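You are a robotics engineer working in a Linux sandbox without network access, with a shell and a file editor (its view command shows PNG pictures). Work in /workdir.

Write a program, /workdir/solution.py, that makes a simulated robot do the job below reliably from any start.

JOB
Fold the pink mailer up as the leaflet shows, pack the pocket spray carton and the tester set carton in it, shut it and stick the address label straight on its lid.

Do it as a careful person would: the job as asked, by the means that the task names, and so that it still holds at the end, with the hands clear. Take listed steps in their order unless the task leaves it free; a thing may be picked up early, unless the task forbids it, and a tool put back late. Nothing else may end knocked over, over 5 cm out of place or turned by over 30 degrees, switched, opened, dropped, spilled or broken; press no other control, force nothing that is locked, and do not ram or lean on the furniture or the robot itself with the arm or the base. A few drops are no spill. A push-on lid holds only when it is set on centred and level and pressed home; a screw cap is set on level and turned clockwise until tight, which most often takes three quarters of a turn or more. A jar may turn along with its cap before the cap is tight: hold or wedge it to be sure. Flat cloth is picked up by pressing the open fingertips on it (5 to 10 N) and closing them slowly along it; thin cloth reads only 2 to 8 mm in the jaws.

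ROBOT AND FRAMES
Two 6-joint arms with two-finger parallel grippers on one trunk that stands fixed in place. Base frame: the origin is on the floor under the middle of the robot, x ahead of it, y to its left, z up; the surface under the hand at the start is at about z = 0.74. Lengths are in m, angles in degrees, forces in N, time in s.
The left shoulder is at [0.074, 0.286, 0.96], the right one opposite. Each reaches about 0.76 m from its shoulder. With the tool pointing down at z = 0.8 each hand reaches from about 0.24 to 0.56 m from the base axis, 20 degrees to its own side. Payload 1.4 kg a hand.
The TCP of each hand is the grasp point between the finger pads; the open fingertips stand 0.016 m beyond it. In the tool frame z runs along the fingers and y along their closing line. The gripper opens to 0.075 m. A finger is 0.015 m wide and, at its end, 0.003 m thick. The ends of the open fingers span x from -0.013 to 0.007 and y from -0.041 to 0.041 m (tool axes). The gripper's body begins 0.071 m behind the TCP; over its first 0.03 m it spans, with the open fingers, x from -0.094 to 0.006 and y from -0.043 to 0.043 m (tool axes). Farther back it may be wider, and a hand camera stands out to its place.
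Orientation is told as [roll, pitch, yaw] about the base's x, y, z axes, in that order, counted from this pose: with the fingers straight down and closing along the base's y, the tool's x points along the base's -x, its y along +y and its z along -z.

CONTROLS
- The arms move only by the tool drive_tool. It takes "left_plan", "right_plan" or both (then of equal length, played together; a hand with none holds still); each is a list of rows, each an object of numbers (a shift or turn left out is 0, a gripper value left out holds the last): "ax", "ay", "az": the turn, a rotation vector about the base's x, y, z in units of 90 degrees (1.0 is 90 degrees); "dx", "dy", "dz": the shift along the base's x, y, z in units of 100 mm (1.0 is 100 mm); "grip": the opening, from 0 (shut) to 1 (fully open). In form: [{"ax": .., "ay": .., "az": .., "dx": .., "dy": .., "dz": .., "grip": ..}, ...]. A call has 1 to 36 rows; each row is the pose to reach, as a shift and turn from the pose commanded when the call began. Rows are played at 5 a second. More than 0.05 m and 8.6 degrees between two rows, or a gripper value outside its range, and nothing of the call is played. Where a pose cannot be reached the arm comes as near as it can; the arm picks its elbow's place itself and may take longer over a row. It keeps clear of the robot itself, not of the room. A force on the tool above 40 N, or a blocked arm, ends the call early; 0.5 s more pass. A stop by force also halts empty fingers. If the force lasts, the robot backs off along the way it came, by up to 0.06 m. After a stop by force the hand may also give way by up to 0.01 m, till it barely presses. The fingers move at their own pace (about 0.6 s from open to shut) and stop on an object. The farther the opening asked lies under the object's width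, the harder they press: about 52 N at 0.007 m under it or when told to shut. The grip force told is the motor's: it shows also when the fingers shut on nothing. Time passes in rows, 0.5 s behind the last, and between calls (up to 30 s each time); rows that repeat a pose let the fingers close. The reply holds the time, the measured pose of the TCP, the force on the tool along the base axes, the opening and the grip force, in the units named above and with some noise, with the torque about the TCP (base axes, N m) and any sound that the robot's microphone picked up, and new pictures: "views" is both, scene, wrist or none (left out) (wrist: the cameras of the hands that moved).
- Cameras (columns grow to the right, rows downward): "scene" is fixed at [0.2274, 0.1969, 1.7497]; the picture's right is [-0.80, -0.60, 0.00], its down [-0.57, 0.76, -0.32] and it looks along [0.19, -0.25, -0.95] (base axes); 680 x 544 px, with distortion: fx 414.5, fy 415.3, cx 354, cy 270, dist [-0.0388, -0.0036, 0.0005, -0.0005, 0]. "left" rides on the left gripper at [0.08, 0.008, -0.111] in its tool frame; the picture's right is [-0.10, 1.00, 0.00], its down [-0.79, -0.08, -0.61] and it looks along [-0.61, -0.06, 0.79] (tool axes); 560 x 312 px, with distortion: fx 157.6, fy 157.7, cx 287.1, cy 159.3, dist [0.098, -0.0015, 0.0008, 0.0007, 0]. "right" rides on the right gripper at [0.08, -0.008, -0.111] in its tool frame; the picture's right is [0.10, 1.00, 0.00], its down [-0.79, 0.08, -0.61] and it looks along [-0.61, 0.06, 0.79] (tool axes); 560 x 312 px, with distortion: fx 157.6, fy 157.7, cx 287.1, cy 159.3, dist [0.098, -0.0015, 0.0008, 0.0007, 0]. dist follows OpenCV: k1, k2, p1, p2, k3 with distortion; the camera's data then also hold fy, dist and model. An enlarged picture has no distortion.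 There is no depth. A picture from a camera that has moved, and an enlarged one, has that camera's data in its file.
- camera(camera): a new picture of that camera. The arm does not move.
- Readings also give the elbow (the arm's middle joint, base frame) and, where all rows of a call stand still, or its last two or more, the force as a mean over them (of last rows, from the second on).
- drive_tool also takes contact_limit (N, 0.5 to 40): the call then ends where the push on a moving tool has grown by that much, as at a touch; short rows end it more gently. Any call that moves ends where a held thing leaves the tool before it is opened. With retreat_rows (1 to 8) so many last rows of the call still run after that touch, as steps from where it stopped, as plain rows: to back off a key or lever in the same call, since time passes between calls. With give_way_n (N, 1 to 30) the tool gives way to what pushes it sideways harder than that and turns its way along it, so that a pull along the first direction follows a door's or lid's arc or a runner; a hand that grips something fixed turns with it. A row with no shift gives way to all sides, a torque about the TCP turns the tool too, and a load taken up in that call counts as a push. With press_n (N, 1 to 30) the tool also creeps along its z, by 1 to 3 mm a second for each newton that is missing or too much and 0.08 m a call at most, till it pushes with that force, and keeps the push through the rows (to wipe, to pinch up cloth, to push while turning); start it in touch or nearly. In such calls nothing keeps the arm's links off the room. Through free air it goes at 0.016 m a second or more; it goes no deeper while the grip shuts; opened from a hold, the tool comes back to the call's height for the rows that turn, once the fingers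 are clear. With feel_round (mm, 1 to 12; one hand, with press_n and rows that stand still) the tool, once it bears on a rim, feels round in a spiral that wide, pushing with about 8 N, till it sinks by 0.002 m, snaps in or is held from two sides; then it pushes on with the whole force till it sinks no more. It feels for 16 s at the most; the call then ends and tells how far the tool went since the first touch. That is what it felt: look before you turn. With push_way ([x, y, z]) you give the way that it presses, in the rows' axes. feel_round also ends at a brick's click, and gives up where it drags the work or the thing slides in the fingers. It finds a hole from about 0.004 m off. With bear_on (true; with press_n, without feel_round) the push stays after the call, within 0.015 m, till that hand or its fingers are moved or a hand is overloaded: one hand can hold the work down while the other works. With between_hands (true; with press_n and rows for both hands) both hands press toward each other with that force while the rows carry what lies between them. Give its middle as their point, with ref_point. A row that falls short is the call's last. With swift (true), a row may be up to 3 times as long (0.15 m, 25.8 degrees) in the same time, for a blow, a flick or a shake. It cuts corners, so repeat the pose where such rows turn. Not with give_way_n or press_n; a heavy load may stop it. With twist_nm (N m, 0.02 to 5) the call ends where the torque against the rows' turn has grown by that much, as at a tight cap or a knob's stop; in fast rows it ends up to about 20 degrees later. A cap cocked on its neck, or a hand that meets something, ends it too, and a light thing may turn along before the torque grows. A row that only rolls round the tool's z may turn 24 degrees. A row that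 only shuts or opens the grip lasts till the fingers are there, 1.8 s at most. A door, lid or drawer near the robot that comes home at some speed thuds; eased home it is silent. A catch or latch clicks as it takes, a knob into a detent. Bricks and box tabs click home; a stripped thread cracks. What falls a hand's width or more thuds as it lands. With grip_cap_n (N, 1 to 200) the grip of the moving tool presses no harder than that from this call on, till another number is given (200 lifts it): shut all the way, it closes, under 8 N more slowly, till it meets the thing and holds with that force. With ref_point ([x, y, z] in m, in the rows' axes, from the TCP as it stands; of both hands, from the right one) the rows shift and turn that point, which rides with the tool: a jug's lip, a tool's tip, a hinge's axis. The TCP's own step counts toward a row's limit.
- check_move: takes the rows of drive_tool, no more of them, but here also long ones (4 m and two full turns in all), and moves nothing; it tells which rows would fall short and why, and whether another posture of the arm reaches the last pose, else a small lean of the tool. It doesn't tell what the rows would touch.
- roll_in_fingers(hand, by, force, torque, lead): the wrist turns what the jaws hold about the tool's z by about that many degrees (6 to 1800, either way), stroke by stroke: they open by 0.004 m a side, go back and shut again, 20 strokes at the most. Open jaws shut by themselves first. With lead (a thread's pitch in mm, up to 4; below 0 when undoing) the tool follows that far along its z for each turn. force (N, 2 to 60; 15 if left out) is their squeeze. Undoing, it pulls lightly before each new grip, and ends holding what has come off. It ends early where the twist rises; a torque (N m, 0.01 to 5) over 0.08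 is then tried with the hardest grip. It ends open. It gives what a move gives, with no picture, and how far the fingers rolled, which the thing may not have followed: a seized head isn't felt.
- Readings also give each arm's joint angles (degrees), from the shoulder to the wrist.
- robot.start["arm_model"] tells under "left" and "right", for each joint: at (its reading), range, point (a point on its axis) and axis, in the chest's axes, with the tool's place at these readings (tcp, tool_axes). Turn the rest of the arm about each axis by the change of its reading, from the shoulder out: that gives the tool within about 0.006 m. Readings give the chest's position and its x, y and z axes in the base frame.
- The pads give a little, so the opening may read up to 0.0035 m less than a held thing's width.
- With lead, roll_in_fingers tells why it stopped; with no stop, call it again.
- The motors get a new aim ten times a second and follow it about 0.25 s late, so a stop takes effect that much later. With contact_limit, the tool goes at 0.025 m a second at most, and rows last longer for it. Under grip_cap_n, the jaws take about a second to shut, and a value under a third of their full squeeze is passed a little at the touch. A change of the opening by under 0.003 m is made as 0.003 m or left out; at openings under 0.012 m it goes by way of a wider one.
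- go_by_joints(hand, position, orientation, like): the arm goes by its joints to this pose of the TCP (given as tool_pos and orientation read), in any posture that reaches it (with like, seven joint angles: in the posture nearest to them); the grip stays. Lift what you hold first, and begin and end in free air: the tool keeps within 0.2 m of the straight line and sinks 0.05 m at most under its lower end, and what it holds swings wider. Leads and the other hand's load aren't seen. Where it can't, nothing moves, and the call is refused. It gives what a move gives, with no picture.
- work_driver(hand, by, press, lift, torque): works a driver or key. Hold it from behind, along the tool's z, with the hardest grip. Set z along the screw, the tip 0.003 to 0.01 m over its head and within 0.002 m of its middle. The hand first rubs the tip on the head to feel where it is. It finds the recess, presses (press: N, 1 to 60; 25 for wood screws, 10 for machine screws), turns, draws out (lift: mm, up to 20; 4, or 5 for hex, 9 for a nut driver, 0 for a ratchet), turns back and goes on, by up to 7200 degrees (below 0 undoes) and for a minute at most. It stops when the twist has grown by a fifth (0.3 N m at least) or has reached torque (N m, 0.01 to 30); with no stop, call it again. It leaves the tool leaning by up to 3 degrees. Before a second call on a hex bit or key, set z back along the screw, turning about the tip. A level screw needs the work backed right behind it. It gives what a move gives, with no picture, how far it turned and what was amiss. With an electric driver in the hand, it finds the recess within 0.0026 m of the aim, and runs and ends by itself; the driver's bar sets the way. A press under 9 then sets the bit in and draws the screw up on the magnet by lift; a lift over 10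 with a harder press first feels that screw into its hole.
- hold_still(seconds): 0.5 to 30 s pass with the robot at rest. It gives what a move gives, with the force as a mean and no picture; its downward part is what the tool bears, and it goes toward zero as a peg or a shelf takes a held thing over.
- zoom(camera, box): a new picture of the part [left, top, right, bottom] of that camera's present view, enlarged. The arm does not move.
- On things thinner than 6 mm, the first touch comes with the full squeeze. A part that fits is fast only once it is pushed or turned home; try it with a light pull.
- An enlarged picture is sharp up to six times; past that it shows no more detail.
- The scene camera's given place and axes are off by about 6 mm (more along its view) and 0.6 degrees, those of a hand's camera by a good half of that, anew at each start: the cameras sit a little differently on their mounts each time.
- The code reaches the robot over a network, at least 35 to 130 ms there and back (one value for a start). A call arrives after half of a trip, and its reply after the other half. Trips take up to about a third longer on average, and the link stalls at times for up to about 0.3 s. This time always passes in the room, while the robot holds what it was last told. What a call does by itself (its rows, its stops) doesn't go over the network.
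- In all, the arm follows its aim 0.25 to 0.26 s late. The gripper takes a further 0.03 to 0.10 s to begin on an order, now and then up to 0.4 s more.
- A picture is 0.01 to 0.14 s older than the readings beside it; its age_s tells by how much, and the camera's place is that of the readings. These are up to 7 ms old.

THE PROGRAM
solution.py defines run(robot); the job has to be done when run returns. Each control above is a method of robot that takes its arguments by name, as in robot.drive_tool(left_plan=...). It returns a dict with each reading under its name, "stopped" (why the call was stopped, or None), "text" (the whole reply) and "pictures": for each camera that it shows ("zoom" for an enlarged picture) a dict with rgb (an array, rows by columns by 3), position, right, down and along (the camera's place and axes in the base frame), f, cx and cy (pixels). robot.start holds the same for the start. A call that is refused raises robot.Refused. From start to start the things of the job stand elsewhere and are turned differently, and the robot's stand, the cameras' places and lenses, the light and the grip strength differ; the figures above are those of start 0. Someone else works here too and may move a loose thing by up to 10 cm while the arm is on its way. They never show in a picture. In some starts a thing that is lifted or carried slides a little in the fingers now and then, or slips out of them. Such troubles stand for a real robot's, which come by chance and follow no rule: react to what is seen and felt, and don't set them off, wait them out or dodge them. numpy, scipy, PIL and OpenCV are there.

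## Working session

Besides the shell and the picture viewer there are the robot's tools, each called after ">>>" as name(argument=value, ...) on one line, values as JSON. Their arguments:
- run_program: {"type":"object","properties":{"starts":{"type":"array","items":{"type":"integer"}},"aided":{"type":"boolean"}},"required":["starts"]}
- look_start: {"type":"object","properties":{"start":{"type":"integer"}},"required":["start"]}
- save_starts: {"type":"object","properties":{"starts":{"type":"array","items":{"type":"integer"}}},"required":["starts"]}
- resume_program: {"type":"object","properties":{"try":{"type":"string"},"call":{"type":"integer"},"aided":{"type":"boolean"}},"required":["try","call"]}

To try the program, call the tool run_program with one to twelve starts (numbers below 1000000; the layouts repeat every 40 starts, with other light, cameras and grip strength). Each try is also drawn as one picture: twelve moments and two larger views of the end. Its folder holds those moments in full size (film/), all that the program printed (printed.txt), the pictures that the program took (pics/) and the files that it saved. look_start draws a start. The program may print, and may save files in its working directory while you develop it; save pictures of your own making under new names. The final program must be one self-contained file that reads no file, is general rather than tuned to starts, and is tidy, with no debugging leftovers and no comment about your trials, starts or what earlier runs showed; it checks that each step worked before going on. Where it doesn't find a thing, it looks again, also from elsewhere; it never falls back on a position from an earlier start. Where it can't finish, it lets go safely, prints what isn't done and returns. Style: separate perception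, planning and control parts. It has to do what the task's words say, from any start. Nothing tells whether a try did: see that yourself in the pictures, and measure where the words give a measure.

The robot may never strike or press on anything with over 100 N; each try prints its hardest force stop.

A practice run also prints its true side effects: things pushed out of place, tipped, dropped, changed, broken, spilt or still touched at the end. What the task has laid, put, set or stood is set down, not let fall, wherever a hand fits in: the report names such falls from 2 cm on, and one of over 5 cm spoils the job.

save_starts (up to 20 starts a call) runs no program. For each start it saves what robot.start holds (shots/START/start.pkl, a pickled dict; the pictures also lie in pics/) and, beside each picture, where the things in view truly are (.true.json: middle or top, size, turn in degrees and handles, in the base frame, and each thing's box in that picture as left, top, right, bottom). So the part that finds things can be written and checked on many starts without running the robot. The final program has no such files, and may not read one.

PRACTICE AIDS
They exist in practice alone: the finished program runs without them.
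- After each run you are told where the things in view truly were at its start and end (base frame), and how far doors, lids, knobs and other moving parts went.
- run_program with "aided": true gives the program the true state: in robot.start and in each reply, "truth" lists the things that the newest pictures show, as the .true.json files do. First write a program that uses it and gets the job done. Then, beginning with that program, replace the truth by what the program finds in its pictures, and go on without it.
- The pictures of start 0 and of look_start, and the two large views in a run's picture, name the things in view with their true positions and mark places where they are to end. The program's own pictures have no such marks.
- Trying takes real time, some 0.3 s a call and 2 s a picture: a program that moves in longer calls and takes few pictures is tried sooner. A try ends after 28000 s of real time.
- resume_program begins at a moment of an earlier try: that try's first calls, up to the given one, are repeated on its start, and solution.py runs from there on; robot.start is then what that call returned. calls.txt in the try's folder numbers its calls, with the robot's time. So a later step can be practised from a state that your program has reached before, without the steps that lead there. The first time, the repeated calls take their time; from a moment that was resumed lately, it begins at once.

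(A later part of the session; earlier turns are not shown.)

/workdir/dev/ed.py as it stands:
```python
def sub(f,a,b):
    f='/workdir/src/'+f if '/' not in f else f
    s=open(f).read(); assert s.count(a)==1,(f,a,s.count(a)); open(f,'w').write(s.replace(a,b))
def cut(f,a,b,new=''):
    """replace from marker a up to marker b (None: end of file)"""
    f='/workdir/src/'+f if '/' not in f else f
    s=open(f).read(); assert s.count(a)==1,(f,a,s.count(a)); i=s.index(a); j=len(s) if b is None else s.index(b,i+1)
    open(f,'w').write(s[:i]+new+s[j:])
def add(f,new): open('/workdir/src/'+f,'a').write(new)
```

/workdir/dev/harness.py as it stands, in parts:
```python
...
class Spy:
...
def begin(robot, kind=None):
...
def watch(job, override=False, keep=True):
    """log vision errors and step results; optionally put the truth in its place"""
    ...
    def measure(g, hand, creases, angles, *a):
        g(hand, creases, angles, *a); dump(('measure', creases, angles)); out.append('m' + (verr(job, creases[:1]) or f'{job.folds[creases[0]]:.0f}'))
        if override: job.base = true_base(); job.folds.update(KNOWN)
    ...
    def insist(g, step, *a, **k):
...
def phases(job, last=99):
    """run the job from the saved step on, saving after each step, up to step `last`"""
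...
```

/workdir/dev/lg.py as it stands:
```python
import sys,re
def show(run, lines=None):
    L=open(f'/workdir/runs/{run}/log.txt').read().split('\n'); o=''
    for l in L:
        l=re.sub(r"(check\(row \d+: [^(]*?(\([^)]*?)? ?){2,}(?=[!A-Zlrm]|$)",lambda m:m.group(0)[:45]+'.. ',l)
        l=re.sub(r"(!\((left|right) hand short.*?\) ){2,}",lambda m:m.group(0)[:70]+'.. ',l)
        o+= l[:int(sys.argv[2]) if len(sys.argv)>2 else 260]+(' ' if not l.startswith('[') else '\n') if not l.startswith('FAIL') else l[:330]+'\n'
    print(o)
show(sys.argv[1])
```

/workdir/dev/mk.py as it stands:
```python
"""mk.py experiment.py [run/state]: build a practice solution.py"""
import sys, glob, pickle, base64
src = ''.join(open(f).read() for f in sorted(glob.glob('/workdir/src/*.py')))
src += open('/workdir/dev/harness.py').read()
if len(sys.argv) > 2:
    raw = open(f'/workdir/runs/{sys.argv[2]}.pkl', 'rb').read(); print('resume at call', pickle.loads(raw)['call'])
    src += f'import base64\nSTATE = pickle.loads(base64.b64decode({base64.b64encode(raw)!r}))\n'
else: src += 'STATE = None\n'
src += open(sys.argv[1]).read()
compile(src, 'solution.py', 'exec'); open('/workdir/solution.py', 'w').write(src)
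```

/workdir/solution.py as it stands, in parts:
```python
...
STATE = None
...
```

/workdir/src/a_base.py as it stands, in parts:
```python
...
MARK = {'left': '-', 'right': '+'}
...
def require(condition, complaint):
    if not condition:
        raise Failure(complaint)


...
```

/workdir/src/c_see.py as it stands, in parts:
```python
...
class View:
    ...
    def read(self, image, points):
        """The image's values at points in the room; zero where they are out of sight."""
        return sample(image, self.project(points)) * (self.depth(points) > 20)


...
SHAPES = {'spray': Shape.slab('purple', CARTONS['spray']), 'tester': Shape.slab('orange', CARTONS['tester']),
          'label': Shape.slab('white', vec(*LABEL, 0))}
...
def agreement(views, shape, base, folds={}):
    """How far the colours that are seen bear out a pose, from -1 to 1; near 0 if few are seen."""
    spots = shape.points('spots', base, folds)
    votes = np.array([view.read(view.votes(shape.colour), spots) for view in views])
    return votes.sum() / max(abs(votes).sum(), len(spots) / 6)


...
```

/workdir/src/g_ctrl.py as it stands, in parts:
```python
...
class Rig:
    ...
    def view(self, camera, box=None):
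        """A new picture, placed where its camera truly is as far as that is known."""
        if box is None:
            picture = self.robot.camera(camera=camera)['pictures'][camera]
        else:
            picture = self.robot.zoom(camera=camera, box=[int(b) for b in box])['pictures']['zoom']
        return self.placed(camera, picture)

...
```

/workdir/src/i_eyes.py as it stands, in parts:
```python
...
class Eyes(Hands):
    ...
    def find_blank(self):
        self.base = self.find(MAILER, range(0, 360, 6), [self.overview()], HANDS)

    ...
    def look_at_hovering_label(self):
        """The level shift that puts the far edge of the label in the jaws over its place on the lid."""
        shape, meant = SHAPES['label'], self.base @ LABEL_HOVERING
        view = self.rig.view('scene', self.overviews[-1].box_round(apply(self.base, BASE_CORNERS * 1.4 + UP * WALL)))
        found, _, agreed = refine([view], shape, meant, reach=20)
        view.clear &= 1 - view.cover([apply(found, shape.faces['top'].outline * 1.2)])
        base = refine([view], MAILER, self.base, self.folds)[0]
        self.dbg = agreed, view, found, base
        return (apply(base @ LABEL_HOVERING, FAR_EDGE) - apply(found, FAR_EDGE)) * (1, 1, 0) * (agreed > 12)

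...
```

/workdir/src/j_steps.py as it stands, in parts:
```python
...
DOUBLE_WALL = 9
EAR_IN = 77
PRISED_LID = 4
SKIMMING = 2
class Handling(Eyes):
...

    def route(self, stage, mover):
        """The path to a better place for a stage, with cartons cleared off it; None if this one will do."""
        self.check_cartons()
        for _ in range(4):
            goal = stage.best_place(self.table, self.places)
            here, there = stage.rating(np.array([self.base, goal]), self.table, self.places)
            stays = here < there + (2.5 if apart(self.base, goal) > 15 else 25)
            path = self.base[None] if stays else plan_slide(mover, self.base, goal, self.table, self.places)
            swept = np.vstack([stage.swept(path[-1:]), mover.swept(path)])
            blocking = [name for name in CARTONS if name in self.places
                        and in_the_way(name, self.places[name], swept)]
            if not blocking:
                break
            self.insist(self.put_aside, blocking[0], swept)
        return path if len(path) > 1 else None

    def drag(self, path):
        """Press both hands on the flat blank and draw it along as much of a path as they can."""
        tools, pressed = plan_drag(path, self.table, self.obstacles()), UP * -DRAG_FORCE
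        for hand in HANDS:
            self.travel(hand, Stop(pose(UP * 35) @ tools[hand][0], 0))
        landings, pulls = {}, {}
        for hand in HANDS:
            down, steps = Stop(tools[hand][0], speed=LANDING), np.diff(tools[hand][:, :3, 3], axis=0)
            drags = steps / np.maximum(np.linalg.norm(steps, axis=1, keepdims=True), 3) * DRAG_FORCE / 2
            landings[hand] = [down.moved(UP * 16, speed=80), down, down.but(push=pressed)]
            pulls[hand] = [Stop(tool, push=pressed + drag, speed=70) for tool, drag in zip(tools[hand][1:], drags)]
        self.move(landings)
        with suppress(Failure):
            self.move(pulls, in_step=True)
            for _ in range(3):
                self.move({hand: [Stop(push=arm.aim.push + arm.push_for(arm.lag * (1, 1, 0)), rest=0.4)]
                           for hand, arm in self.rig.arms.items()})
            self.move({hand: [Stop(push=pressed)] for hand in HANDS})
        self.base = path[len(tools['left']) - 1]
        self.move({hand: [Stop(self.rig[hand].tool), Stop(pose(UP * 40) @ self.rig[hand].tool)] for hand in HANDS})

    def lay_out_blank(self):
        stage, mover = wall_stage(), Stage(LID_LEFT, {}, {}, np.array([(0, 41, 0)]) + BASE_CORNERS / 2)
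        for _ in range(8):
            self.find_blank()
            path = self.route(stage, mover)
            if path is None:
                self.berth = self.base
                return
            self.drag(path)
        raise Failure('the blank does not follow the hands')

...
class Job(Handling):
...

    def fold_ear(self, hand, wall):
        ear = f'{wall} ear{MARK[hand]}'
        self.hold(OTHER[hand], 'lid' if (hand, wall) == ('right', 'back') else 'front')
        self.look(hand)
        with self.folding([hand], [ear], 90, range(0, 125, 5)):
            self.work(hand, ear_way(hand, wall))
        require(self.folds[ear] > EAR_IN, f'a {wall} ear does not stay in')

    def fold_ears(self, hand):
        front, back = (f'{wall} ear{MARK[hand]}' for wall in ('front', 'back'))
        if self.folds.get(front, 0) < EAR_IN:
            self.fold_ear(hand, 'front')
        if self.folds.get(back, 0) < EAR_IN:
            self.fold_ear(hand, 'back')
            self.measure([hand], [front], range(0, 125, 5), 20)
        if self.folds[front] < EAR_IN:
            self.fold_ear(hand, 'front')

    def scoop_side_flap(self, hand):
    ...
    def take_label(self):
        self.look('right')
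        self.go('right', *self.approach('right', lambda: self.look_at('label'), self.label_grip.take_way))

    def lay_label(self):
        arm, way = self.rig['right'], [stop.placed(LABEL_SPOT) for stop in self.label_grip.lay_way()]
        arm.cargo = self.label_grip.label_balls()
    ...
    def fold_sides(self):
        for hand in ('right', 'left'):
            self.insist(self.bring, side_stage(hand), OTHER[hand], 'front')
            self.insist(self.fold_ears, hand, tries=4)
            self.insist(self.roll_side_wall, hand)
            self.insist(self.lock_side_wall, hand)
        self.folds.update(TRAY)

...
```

View /tmp/m.png

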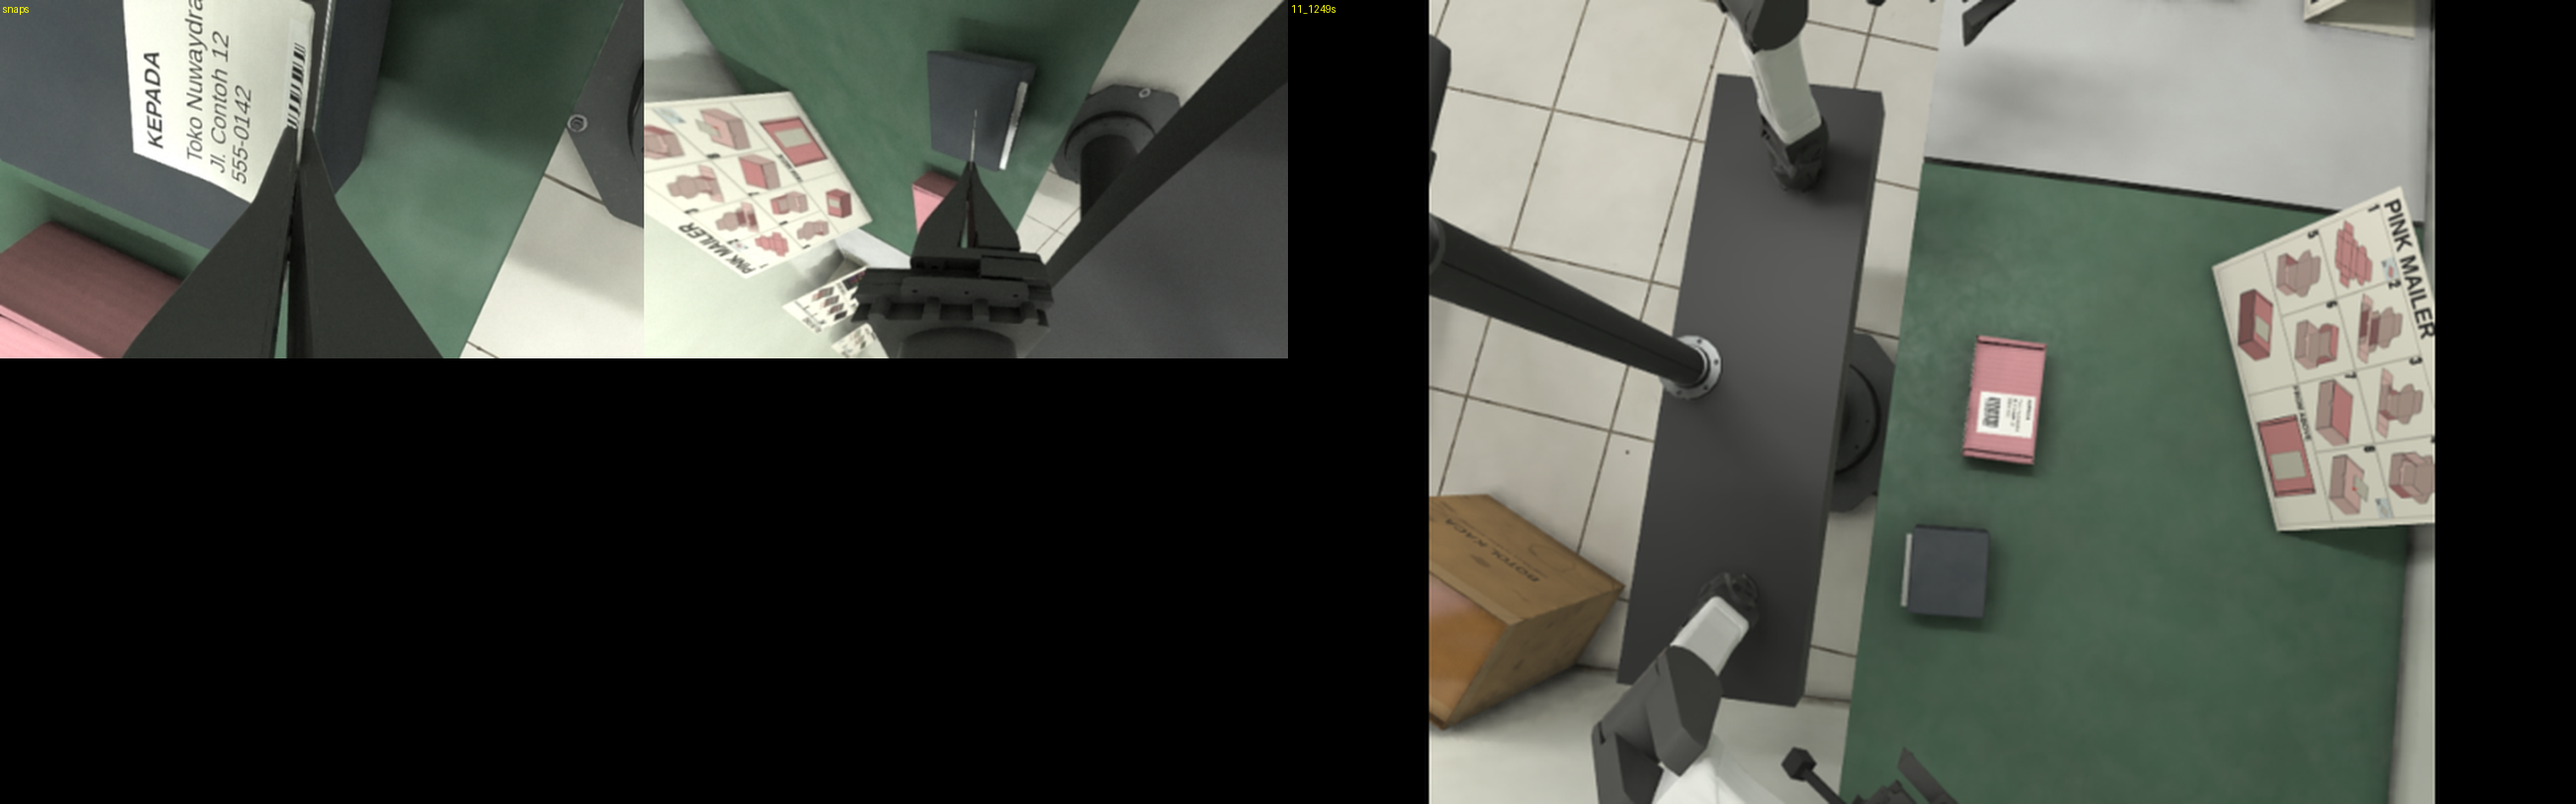

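```bash
cd /workdir && cat > /tmp/e.py <<'E'
exec(open('/workdir/dev/ed.py').read())
sub('i_eyes.py', """        self.dbg = agreed, view, found, base
""", "")
sub('j_steps.py', """self.label_grip.take_way))
""", """self.label_grip.take_way))
        require(agreement([self.rig.view('right')], SHAPES['label'], self.places['label']) < 0.15,
                'the label is still on the feeder')
""")
E
python /tmp/e.py; cat dev/harness.py | head -150; cat dev/x1.py; sed -n '/^def lid_way/,/^def /p' src/f_moves.py
cat > dev/x2.py <<'E'
def run(robot):
    job = begin(robot); watch(job)
    phases(job, 20)
E
python dev/mk.py dev/x2.py 144_start10/s19
```

```text
import pickle, time, sys
np.set_printoptions(precision=1, suppress=True, linewidth=220)
OUT = []; LAST = {}; KNOWN = {}; SEEN = {}; OPT = dict(split=(), quiet=False)
NAMES = {'pink mailer ' + k: v for k, v in {'front wall': 'front', 'back wall': 'back', 'lid': 'lid', 'tuck flap': 'tuck', **{f'{s} {a}': b + m for s, m in (('left', '-'), ('right', '+')) for a, b in (('front ear', 'front ear'), ('back ear', 'back ear'), ('outer wall', 'outer'), ('wall top', 'top'), ('inner wall', 'inner'), ('lid wing', 'wing'))}}.items()}
SHORT = {'front': 'F', 'back': 'B', 'lid': 'L', 'tuck': 'T', **{a + m: b + m for m in '+-' for a, b in (('front ear', 'fe'), ('back ear', 'be'), ('outer', 'o'), ('top', 't'), ('inner', 'i'), ('wing', 'w'))}}
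def log(line, show=False):
    open('log.txt', 'a').write(line + '\n')
    if show or OPT.get('verbose'): print(line)
def note(*a):
    print(*[round(float(x), 2) if isinstance(x, (float, np.floating)) else x for x in a])
def absorb(t):
    if t is None: return
    LAST['truth'] = t = t['things'] if isinstance(t, dict) else t
    SEEN.update({x['name']: x for x in t}); KNOWN.update({NAMES[x['name']]: x['now'] for x in t if x['name'] in NAMES})
def angles(every=False):
    was = LAST.setdefault('shown', {}); o = []
    for k, v in sorted(KNOWN.items()):
        if abs(v - was.get(k, 0)) >= 1.5 or (every and abs(v) > 1.5): o.append(f'{SHORT[k]}={v:.0f}'); was[k] = v
    return ' '.join(o)
def true_place(name):
    t = SEEN[name]; return LAST.get('gauge', np.eye(4)) @ flat_pose(t['centre'][0] * 1000, t['centre'][1] * 1000, t['yaw'])
def true_base(): return true_place('pink mailer')
class Spy:
    def __init__(s, robot): s.robot = robot; s.start = robot.start; s.Refused = robot.Refused; s.n = 0; absorb(robot.start.get('truth'))
    def __getattr__(s, name):
        def call(**kw):
            r = getattr(s.robot, name)(**kw); s.n += 1
            absorb(r.get('truth') or None)
            if 'time_s' in r: LAST['t'] = r['time_s']
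            ex = [l for l in r['text'].split('\n') if l and not l.startswith(('left_', 'right_', 'chest', 'time_s', 'left joints', 'right joints', 'truth', 'stops so far'))]
            if r.get('stopped'): OUT.append(f'!!STOP@{s.n + (STATE["call"] if STATE else 0)}(' + r['stopped'][:70] + ')')
            elif name == 'check_move':
                if 'short' in r['text']: OUT.append('check(' + r['text'][r['text'].find('(') + 1:][:40] + f' {missed_by(r["text"])})'); open('checks.txt', 'a').write(r['text'] + '\n')
            elif ex and name not in ('camera', 'zoom'): OUT.append('!(' + ';'.join(e.replace('out of reach, approached as far as the arm can', 'short')[:70] for e in ex) + ')')
            return r
        return call
def st(job, tag, *hands):
    aided = LAST.get('truth') is not None
    if aided: [job.rig.robot.camera(camera=c) for c in (*hands[:1], 'scene')]
    base = np.eye(4) if job.base is None else job.base; inv = inverse(base); out = ''
    def I(v): return '[' + ' '.join(str(int(round(x))) for x in v) + ']'
    for h in hands:
        a = job.rig[h]; out += f' {h[0]}{I(apply(inv, a.tip))} lag{I(inv[:3,:3] @ a.lag)} F{I(inv[:3,:3] @ a.load)} g{a.gap:.0f}'
    if aided and 'pink mailer' in SEEN and job.base is not None:
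        m = SEEN['pink mailer']; out += f' box{I(apply(inv, true_base()[:3, 3] + UP * (m["centre"][2] * 1000 - 741)))}y{wrap(yaw_of(true_base()) - yaw_of(base)):.0f}' + (f't{m["tilt"]}' if m['tilt'] else '')
    print(f'{tag}:{out} {angles()}')
def save(job, name):
    r = job.rig
    d = dict(arms={h: dict(sag=r[h].sag, offsets=r[h].offsets, mount=r[h].mount, command=r[h].command, aim=(r[h].aim.tool, r[h].aim.gap, r[h].aim.push)) for h in HANDS},
             known=KNOWN, seen=SEEN, scene_error=r.scene_error, scene_place=r.scene_place, call=r.robot.n + (STATE['call'] if STATE else 0),
             heard='click' * ('click' in r.heard), gains=r.gains, table=job.table and vars(job.table),
             job={k: v for k, v in job.__dict__.items() if k not in ('rig', 'survey', 'scene', 'table', 'overviews', 'label_grip', 'dbg') and not callable(v)})
    if job.label_grip: g = job.label_grip; d['grip'] = (g.slope, g.askew, g.flip)
    pickle.dump(d, open(name + '.pkl', 'wb')); log(f"[{name} {d['call']}]")
def trace(job, *names):
    """print the state after these methods; ways of steps named in OPT['split'] stop by stop"""
    for name in names:
        def wrapped(*a, _f=getattr(job, name), _n=name, **k):
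            hands = [h for h in a[:1] if isinstance(h, str) and h in HANDS]
            if _n == 'let_go' and a[0] not in job.holds: return
            try: return _f(*a, **k)
            finally: st(job, ' '.join([_n] + [x for x in a[1:] if isinstance(x, str)]), *hands)
        setattr(job, name, wrapped)
def slowly(job, hand, way, marks=None, tag=''):
    job.travel(hand, way[0].placed(job.base))
    for k, s in enumerate(way[1:], 1):
        job.play(hand, [s])
        if (marks is None and s.rest) or (marks and k in marks) or k == len(way) - 1: st(job, f'{tag}{k}', hand)
def begin(robot, kind=None):
    spy = Spy(robot)
    if STATE:
        spy.start = dict(spy.hold_still(seconds=0.5)); spy.start['pictures'] = {'scene': spy.camera(camera='scene')['pictures']['scene']}
    job = (kind or globals().get('Job', Eyes))(spy)
    if STATE:
        for h in HANDS: job.rig[h].__dict__.update(STATE['arms'][h]); job.rig[h].aim = Stop(*job.rig[h].aim)
        job.rig.scene_error = STATE['scene_error']; job.rig.gains = STATE['gains']; job.rig.heard = STATE.get('heard', ''); job.__dict__.update(STATE['job']); job.overviews = []
        if 'grip' in STATE: job.label_grip = LabelGrip(*STATE['grip'])
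        if STATE['table']: job.table = Table.__new__(Table); job.table.__dict__.update(STATE['table'])
        KNOWN.update(STATE.get('known', {})); SEEN.update(STATE.get('seen', {}))
        LAST['gauge'] = getattr(job, 'gauge', np.eye(4)); angles()
    job.scene = job.rig.placed('scene', spy.start['pictures']['scene']); job.overviews = job.overviews or [job.scene]
    return job
SNAPS = []
def snap(job, cam='scene', size=150, box=None):
    if cam == 'scene': v = job.rig.view('scene', job.scene.box_round(apply(job.base, [(a * size, b * size, c) for a in (-1, 1) for b in (-1, 1) for c in (0, 100)])))
    else: v = job.rig.view(cam, box)
    h = 270; SNAPS.append(cv2.resize(v.rgb, (v.rgb.shape[1] * h // v.rgb.shape[0], h), interpolation=cv2.INTER_AREA))
    rows, row = [], []
    for im in SNAPS:
        if sum(i.shape[1] for i in row) + im.shape[1] > 1100: rows.append(row); row = []
        row.append(im)
    rows = [np.hstack(r) for r in rows + [row]]; w = max(r.shape[1] for r in rows)
    cv2.imwrite('snaps.png', np.vstack([np.pad(r, ((0, 0), (0, w - r.shape[1]), (0, 0))) for r in rows])[..., ::-1])
    return v
def set_gauge(job):
    job.rig.view('scene'); LAST['gauge'] = np.eye(4); job.gauge = LAST['gauge'] = job.base @ inverse(true_base())
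TRUE_NAMES = dict(spray='pocket spray carton', tester='tester set carton', label='address label')
def cheat(job):
    job.rig.view('scene'); job.base = true_base(); job.folds.update(KNOWN)
def errors(job):
    for k, n in TRUE_NAMES.items():
        if k in job.places and n in SEEN: t = true_place(n); print(k, job.places[k][:2, 3], 'err', (job.places[k] - t)[:2, 3], round(wrap(yaw_of(job.places[k]) - yaw_of(t), 180 + 180 * (k == 'label'))), end='; ')
    print()

def P(b): return f'({b[0,3]:.0f},{b[1,3]:.0f},{yaw_of(b):.0f})'
def verr(job, names=()):
    if LAST.get('truth') is None or 'pink mailer' not in SEEN: return ''
    e = inverse(true_base()) @ job.base
    return f'<{e[0,3]:.0f},{e[1,3]:.0f},{yaw_of(e):.0f}' + ''.join(f' {SHORT[k]}{v:.0f}/{KNOWN[k]:.0f}' for k, v in job.folds.items() if k in KNOWN and (k in names or abs(v - KNOWN[k]) > (14 if k[:3] in ('top', 'inn') else 8))) + '>'
def watch(job, override=False, keep=True):
    """log vision errors and step results; optionally put the truth in its place"""
    aided = LAST.get('truth') is not None; last = []; out = OUT; G = globals()
    def calls(): return job.rig.robot.n + (STATE['call'] if STATE else 0)
    def flush(show=False):
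        o = []
        for x in out:
            x = x.replace("the arm would meet the robot's bo", 'BO').replace('the arm would meet the other arm', 'OTHER')
            key = re.sub(r'row \d+', '', x)[:22]
            if not (o and x[:1] in 'c!' and key == o[-1][0]): o.append((key, x))
        log(' '.join(x for _, x in o), show); out.clear()
    def wrap_method(name, f): g = getattr(job, name); setattr(job, name, lambda *a, **k: f(g, *a, **k))
    def mview(g, *a, **k):
        v = g(*a, **k); last[:] = [v]; LAST['before'] = (job.base, dict(job.folds)); return v
    def dump(tag, v=None, **more):
        v = v or (last and last[0])
        if aided: job.rig.robot.camera(camera='scene')
        if not (keep and v): return
        pickle.dump(dict(tag=tag, rgb=v.rgb, frame=v.frame, focal=v.focal, centre=v.centre, dist=v.distortion, clear=v.clear, hand=v.hand, gains=job.rig.gains[v.hand or 'scene'], before=LAST.get('before'),
                         got=(job.base, dict(job.folds)), base=true_base() if aided else job.base, folds=dict(KNOWN), **more), open(f'view{calls():04d}.pkl', 'wb'))
    def look(g, hand):
        try: r = g(hand)
        except Failure as e: out.append('LOST'); dump(('look',)); raise
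        dump(('look',)); out.append(hand[0] + verr(job))
        if override: job.base = true_base(); job.folds.update(KNOWN)
        return MAILER, job.base, job.folds
    def measure(g, hand, creases, angles, *a):
        g(hand, creases, angles, *a); dump(('measure', creases, angles)); out.append('m' + (verr(job, creases[:1]) or f'{job.folds[creases[0]]:.0f}'))
        if override: job.base = true_base(); job.folds.update(KNOWN)
    def thing_error(name, place):
        if aided and TRUE_NAMES[name] in SEEN:
            e = inverse(true_place(TRUE_NAMES[name])) @ place; out.append(f'{name[:2]}<{e[0,3]:.0f},{e[1,3]:.0f},{wrap(yaw_of(e), 180):.0f}>')
    def look_at(g, name): r = g(name); thing_error(name, r[1]); return r
    def look_at_lid(g): r = g(); thing_error('label', r[1]); out.append('on' + P(inverse(job.base) @ r[1])); return r
    def find_things(g):
        g()
        for n in SHAPES: thing_error(n, job.places[n])
    def stand_clear(g):
        if sys.exc_info()[0] is Failure:
def run(robot):
    job = begin(robot); watch(job); phases(job); snap(job, size=110)
    if 'address label' in SEEN: log(str(SEEN['address label']))
def lid_way(hand, folds):
    """Squeeze the tuck flap towards the lid, turn both until it is behind the front wall, and press the lid shut."""
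    station, first, slack = -SIDE[hand] * 3, folds.get('lid', 0), folds['tuck']
    top = Hinge('lid', station)

    def axes(forward):
        return turn((forward, 0, 0)) @ stance(hand, 26, 0, -90)

    def straddle(lid, tuck, radius, lead, force=0.0, spare=0.0, behind=2.5, **more):
        """One finger on the tuck flap, pushing it towards the lid's crease, and the other over the lid."""
        lid = max(lid, min(first + lid * 0.7, 49) if force else first)
        point = Hinge('tuck', station, {**UPRIGHT, 'lid': lid}).at(radius, tuck, behind)
        forward, inwards = min(lid - lead, 36), unit(top.origin - point)
        gap = min(((point - top.origin) @ top.ray(lid + 90) - 1) / cosd(lid - forward) + spare, 68)
        push = inwards * force + np.cross(inwards, (1, 0, 0)) * np.clip((lid - first) / 11, -1.2, 2.4)
        return touch(point, axes(forward), gap, -SIDE[hand] * gap / 2, push=push, **{'speed': 20, **more})

    def press(angle, gap, forward, force, **more):
        return touch(top.at(64, angle, 1.5), axes(forward), gap, SIDE[hand] * gap / 2,
                     push=UP * -force, speed=30, **more)

    home = [press(82, 68, 12, 4), press(90, 70, 15, 5), press(90, 70, 15, 10, rest=8),
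            press(90, 70, 15, 0), press(90, 70, 15, 0).moved(UP * 70, speed=100)]
    if first > 70:
        return [press(first, 66, 20, 0).moved(UP * 30), *home]
    start = straddle(0, slack, 42, -6, spare=60, behind=22)
    return [start.moved(UP * 15), start, straddle(0, slack, 42, -6, spare=60, behind=5, speed=40),
            straddle(10, slack + 6, 42, 6, 0.3, 30), straddle(14, slack + 18, 42, 14, 1.5, 24),
            straddle(15, max(78, slack + 24), 42, 18, 3.1, 16), straddle(16, 95, 41, 22, 3.7, 9),
            straddle(18, 108, 39, 26, 3.8, 3, rest=0.4), straddle(20, 124, 38, 28, 2.2, rest=0.6),
            *(straddle(lid, 124, 38, 28, 1.7 - lid / 50, speed=30) for lid in (28, 38, 48, 57, 66)),
            press(71, 42, 24, 4), press(76, 58, 12, 4), *home]


# ============================================================== planning: the cartons

GRIP_DEPTH = 10.0
RESTING_HEIGHT = {'spray': CARD, 'tester': CARD + CARTONS['spray'][2]}


def carton_balls(name, held):
resume at call 556
```

>>> resume_program(try="144_start10", call=556, aided=true)

```text
start 10: the program ran to its end; ended at 1200 s after 18 calls; force stops 0; side effects: pocket spray carton was let fall 3 cm into its place; picture: runs/159_start10/film.png
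truly, at the start (base frame, m): pink mailer middle [0.519, 0.053, 0.741], turned 161.0 degrees; pocket spray carton middle [0.397, 0.32, 0.749], turned -111.0 degrees; pink mailer inside top [0.518, 0.049, 0.742], turned 161.0 degrees; tester set carton middle [0.558, 0.33, 0.748], turned -47.0 degrees; address label middle [0.433, -0.325, 0.815], turned -90.0 degrees; pink mailer right lid wing middle [0.374, -0.067, 0.741], turned to 0.0 degrees (shut 90.0, open 0.0); pink mailer right inner wall middle [0.349, 0.111, 0.741], turned to -0.0 degrees (shut 90.0, open 0.0); pink mailer right back ear middle [0.393, 0.013, 0.741], turned to 0.0 degrees (shut 90.0, open 0.0); pink mailer right wall top middle [0.378, 0.101, 0.741], turned to -0.0 degrees (shut 90.0, open 0.0); pink mailer tuck flap middle [0.443, -0.17, 0.741], turned to -0.0 degrees (shut 90.0, open 0.0); pink mailer right outer wall middle [0.409, 0.091, 0.741], turned to -0.0 degrees (shut 90.0, open 0.0); pink mailer lid middle [0.467, -0.098, 0.741], turned to -0.0 degrees (shut 90.0, open 0.0); pink mailer right front ear middle [0.444, 0.162, 0.741], turned to -0.0 degrees (shut 90.0, open 0.0); pink mailer back wall middle [0.493, -0.023, 0.741], turned to -0.0 degrees (shut 90.0, open 0.0); label feeder middle [0.476, -0.325, 0.777], turned -90.0 degrees; pink mailer front wall middle [0.545, 0.129, 0.741], turned to 0.0 degrees (shut 90.0, open 0.0)
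truly, at the end (base frame, m): address label middle [0.433, -0.325, 0.815], turned -90.0 degrees; label feeder middle [0.476, -0.325, 0.777], turned -90.0 degrees; pink mailer left wall top middle [0.394, 0.095, 0.8], turned to 84.3 degrees (shut 90.0, open 0.0); pink mailer right wall top middle [0.397, -0.074, 0.8], turned to 87.3 degrees (shut 90.0, open 0.0)
truly, parts that move: pink mailer right lid wing turns from 90 (shut) to 0 (open) degrees: 0 at the start, 0 to 96.4 on the way, 96.3 at the end; pink mailer right inner wall turns from 90 (shut) to 0 (open) degrees: -0 at the start, -0 to 92 on the way, 92 at the end; pink mailer right back ear turns from 90 (shut) to 0 (open) degrees: 0 at the start, 0 to 0 on the way, 0 at the end; pink mailer right wall top turns from 90 (shut) to 0 (open) degrees: -0 at the start, -0 to 87.5 on the way, 87.3 at the end; pink mailer tuck flap turns from 90 (shut) to 0 (open) degrees: -0 at the start, -0 to 125.7 on the way, 88.1 at the end; pink mailer right outer wall turns from 90 (shut) to 0 (open) degrees: -0 at the start, -0 to 89.5 on the way, 89.5 at the end; pink mailer lid turns from 90 (shut) to 0 (open) degrees: -0 at the start, -0.2 to 91.5 on the way, 91.5 at the end; pink mailer right front ear turns from 90 (shut) to 0 (open) degrees: -0 at the start, -0 to -0 on the way, -0 at the end
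```

```bash
cd /workdir && python dev/lg.py 159_start10 400; sed -n 1,100p src/f_places.py
```

```text
shut_lid l l<-1,-3,-1 w+109/96> m<-2,-2,-0 L91/92> B=91 L=92 T=88 [s20 574]
 


# ============================================================== planning: places on the table

FRONT_EARS_SPRUNG = {'front ear+': -15, 'front ear-': -15}
WALLS_UP = {'front': 88, 'back': 82, **FRONT_EARS_SPRUNG}
BASE_CORNERS = PANELS['base'].outline
BEST_SPOT = vec(400, -10)
HANDY_SPOT = vec(380, 280)


def side_folded(hand):
    side = [name + MARK[hand] for name in ('front ear', 'back ear', 'outer', 'top', 'inner')]
    return dict.fromkeys(['front', 'back', *side], 90)


TRAY = {**side_folded('right'), **side_folded('left')}
SHUT = {**TRAY, 'lid': 90, 'tuck': 90, 'wing+': 90, 'wing-': 90}


def thinned(balls, cell=16):
    return balls[np.unique(np.round(balls / cell), axis=0, return_index=True)[1]]


def shortfall(have, want, unit_of_cost):
    return (np.maximum(want - have, 0) / unit_of_cost) ** 2


def crowding(clearance):
    return shortfall(clearance, 22, 5) + shortfall(clearance, 11, 2)


def candidate_places(facing):
    return np.array([flat_pose(x, y, facing + yaw) for yaw in (0, -8, 8, -16, 16)
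                     for x in range(315, 511, 15) for y in range(-180, 181, 15)])


class Stage:
    """The room that the mailer in one state and the hands' ways on it take up, in its axes."""

    def __init__(self, facing, folds, ways, carried=BASE_CORNERS):
        self.facing, self.carried, self.tools = facing, carried, {}
        card = MAILER.points('edge', np.eye(4), folds)
        self.card, self.hands = thinned(np.c_[card, np.zeros(len(card))]), np.zeros((0, 4))
        for hand, way in ways.items():
            self.tools[hand] = np.array([stop.tool for stop in way])
            for stop in way:
                balls = np.vstack([GUARD_BALL, hand_balls(stop.gap)])
                self.hands = np.vstack([self.hands, np.c_[apply(stop.tool, balls[:, :3]), balls[:, 3]]])
        self.hands = thinned(self.hands)
        low = self.hands[(self.hands[:, 3] < GUARD_BALL[3]) & (self.hands[:, 2] - self.hands[:, 3] < 90)]
        self.balls = np.vstack([self.card, low])

    @staticmethod
    def clearance(block, bases, balls):
        return (block.distance(apply(bases, balls[:, :3])) - balls[:, 3]).min(-1, initial=500)

    def costs(self, bases, table, places):
        """How ill each of a stack of poses suits the stage, by cause."""
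        costs = {'edge': shortfall(table.inset(apply(bases, self.carried)).min(-1), 12, 4),
                 'back': crowding(self.clearance(table, bases, self.card)),
                 'trunk': shortfall(self.clearance(TRUNK, bases, self.hands), 22, 3)
                 + shortfall(self.clearance(TRUNK, bases, self.card), -15, 12)}
        for hand, tools in self.tools.items():
            costs[hand] = shortfall(joint_room(hand, bases[:, None] @ tools).min(-1), 12, 2.5)
        for name, place in places.items():
            near = crowding(self.clearance(thing_block(name, place), bases, self.balls))
            costs[name] = np.minimum(near, 14) if name in CARTONS else near
        return costs

    def rating(self, bases, table, places):
        """All costs together, with that of lying far from the middle or turned aside."""
        askew = wrap(np.degrees(np.arctan2(bases[:, 1, 0], bases[:, 0, 0])) - self.facing)
        return (sum(self.costs(bases, table, places).values()) + (askew / 8) ** 2
                + (np.linalg.norm(bases[:, :2, 3] - BEST_SPOT, axis=1) / 70) ** 2)

    def best_place(self, table, places):
        bases = candidate_places(self.facing)
        return bases[self.rating(bases, table, places).argmin()]

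    def swept(self, bases):
        """The balls in the room that are low enough to meet a carton."""
        low = self.balls[self.balls[:, 2] - self.balls[:, 3] < 28]
        return thinned(np.c_[apply(bases, low[:, :3]).reshape(-1, 3), np.tile(low[:, 3], len(bases))], 10)


def side_stage(hand):
    """One hand folds the ears and the double wall on its side while the other holds the mailer."""
    holder, (scoop, lifts) = OTHER[hand], scoop_way(hand)
    holds = holding_way(holder, 'front', WALLS_UP) + holding_way(holder, 'lid', WALLS_UP) * (hand == 'right')
    return Stage(LID_AWAY, {**WALLS_UP, **(side_folded('right') if hand == 'left' else {})}, {
        holder: holds + [holds[-1].moved(UP * lifts[0])],
        hand: ear_way(hand, 'front') + ear_way(hand, 'back') + scoop + roll_way(hand) + click_way(hand)})


def wall_stage():
    holding = [stop.moved((sway, 0, 0)) for stop in hold_down_way('left') for sway in (0, -14)]
    left = sum(prise_way(), []) + back_wall_way() + holding
    return Stage(LID_LEFT, {}, {'left': left, 'right': sum(front_wall_way(), hold_down_way('right'))},
                 np.vstack([BASE_CORNERS * (0.8, 1, 1), (0, TUCK_END + 5, 0)]))
```

```bash
cd /workdir && cat > /tmp/e.py <<'E'
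exec(open('/workdir/dev/ed.py').read())
sub('j_steps.py', "EAR_IN = 77\n", "EAR_WELL_IN = 77\nEAR_IN = 66\n")
sub('j_steps.py', """    def route(self, stage, mover):""", """    def route(self, stage, mover, leeway=0):""")
sub('j_steps.py', """here < there + (2.5""", """here < there + leeway + (2.5""")
sub('j_steps.py', """        for _ in range(8):
            self.find_blank()
            path = self.route(stage, mover)
""", """        for leeway in (0, 0, 0, 0, 3, 8, 20, 50):
            self.find_blank()
            path = self.route(stage, mover, leeway)
""")
sub('j_steps.py', """    def fold_ear(self, hand, wall):""", """    def fold_ear(self, hand, wall, least):""")
sub('j_steps.py', """        require(self.folds[ear] > EAR_IN,""", """        require(self.folds[ear] > least,""")
sub('j_steps.py', """    def fold_ears(self, hand):
        front, back = (f'{wall} ear{MARK[hand]}' for wall in ('front', 'back'))
        if self.folds.get(front, 0) < EAR_IN:
            self.fold_ear(hand, 'front')
        if self.folds.get(back, 0) < EAR_IN:
            self.fold_ear(hand, 'back')
            self.measure([hand], [front], range(0, 125, 5), 20)
        if self.folds[front] < EAR_IN:
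            self.fold_ear(hand, 'front')
""", """    def fold_ears(self, hand, least):
        front, back = (f'{wall} ear{MARK[hand]}' for wall in ('front', 'back'))
        if self.folds.get(front, 0) < least:
            self.fold_ear(hand, 'front', least)
        if self.folds.get(back, 0) < least:
            self.fold_ear(hand, 'back', least)
            self.measure([hand], [front], range(0, 125, 5), 20)
        if self.folds[front] < least:
            self.fold_ear(hand, 'front', least)
""")
sub('j_steps.py', """            self.insist(self.fold_ears, hand, tries=4)
""", """            with suppress(Failure):
                self.insist(self.fold_ears, hand, EAR_WELL_IN)
            self.insist(self.fold_ears, hand, EAR_IN)
""")
E
python /tmp/e.py; sed -n 150,230p dev/harness.py
```

```text
        if sys.exc_info()[0] is Failure:
            out.append(f'CLEAR@{calls()}({sys.exc_info()[1]})')
            if OPT.get('snap_fail', True) and len(SNAPS) < 12 and job.base is not None: snap(job)
        g()
    def insist(g, step, *a, **k):
        def logged(*a):
            tag = ' '.join([step.__name__] + [x[0] if x in HANDS else x for x in a if isinstance(x, str)])
            try: r = step(*a)
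            except Failure as e:
                out.insert(0, f'FAIL {tag}: {e}'); out.append(angles()); flush(True)
                if OPT.get('stop'): snap(job); raise SystemExit
                raise
            if step.__name__ == 'calibrate' and aided: set_gauge(job)
            out.insert(0, tag + (P(job.base) if step.__name__ in ('lay_out_blank', 'bring') else '')); out.append(angles()); flush(); return r
        return g(logged, *a, **k)
    for n, f in dict(mailer_view=mview, look=look, measure=measure, look_at=look_at, look_at_lid=look_at_lid, find_things=find_things, insist=insist, stand_clear=stand_clear).items(): wrap_method(n, f)
    moved = G['was_moved']
    def was_moved(views, shape, base, folds={}):
        r = moved(views, shape, base, folds)
        if r: out.append('MOVED'); dump(('moved', shape.colour), views[0], place=base)
        return r and not override
    G['was_moved'] = was_moved
    return out
def verdict(job):
    if LAST.get('truth') is None: return
    for c in ('left', 'right', 'scene'): job.rig.robot.camera(camera=c)
    inv = inverse(true_base()); o = f't={LAST["t"]:.0f} ' + ' '.join(f'{SHORT[k]}{v:.0f}' for k, v in sorted(KNOWN.items()) if abs(v - 90) > 4 and k[:4] != 'wing')
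    for k, n in TRUE_NAMES.items():
        if n in SEEN: o += f' {k[:2]}{P(inv @ true_place(n))}z{SEEN[n]["centre"][2] * 1000 - 740:.0f}'
    log('END ' + o, True)
PHASES = ['get_ready', 'fold_walls', 'fold_sides', 'pack_cartons', 'shut', 'label']
def phases(job, last=99):
    """run the job from the saved step on, saving after each step, up to step `last`"""
    count = [0, 0]; job.done = getattr(job, 'done', 0); insist = job.insist
    def counted(step, *a, **k):
        if count[1]: return insist(step, *a, **k)
        count[0] += 1
        if count[0] <= job.done: return
        if count[0] > last: raise SystemExit
        if count[0] == job.done + 1 and count[0] > 14 and STATE and STATE['job']['done'] == job.done: job.folds = dict(keep)
        count[1] = 1; insist(step, *a, **k); count[1] = 0; job.done = count[0]
        if count[0] >= 3 and OPT.get('save', True): save(job, f's{count[0]}')
    job.insist = counted; keep = dict(job.folds)
    if job.done: job.find_things = lambda: None
    try:
        for p in PHASES: getattr(job, p)()
    except Failure as e: log(f'GAVE UP in step {count[0]}: {e}', True)
    except SystemExit: return
    job.stand_clear(); verdict(job)
```

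```bash
cd /workdir && python - <<'E'
s=open('dev/harness.py').read()
s=s.replace("count[0] > 14 and STATE","count[0] > 16 and STATE")
s=s.replace("""        count[1] = 1; insist(step, *a, **k); count[1] = 0; job.done = count[0]
""","""        count[1] = 1
        try: insist(step, *a, **k)
        finally: count[1] = 0; job.done = count[0]
""")
open('dev/harness.py','w').write(s)
E
python dev/mk.py dev/x1.py
```

```text
(no output)
```

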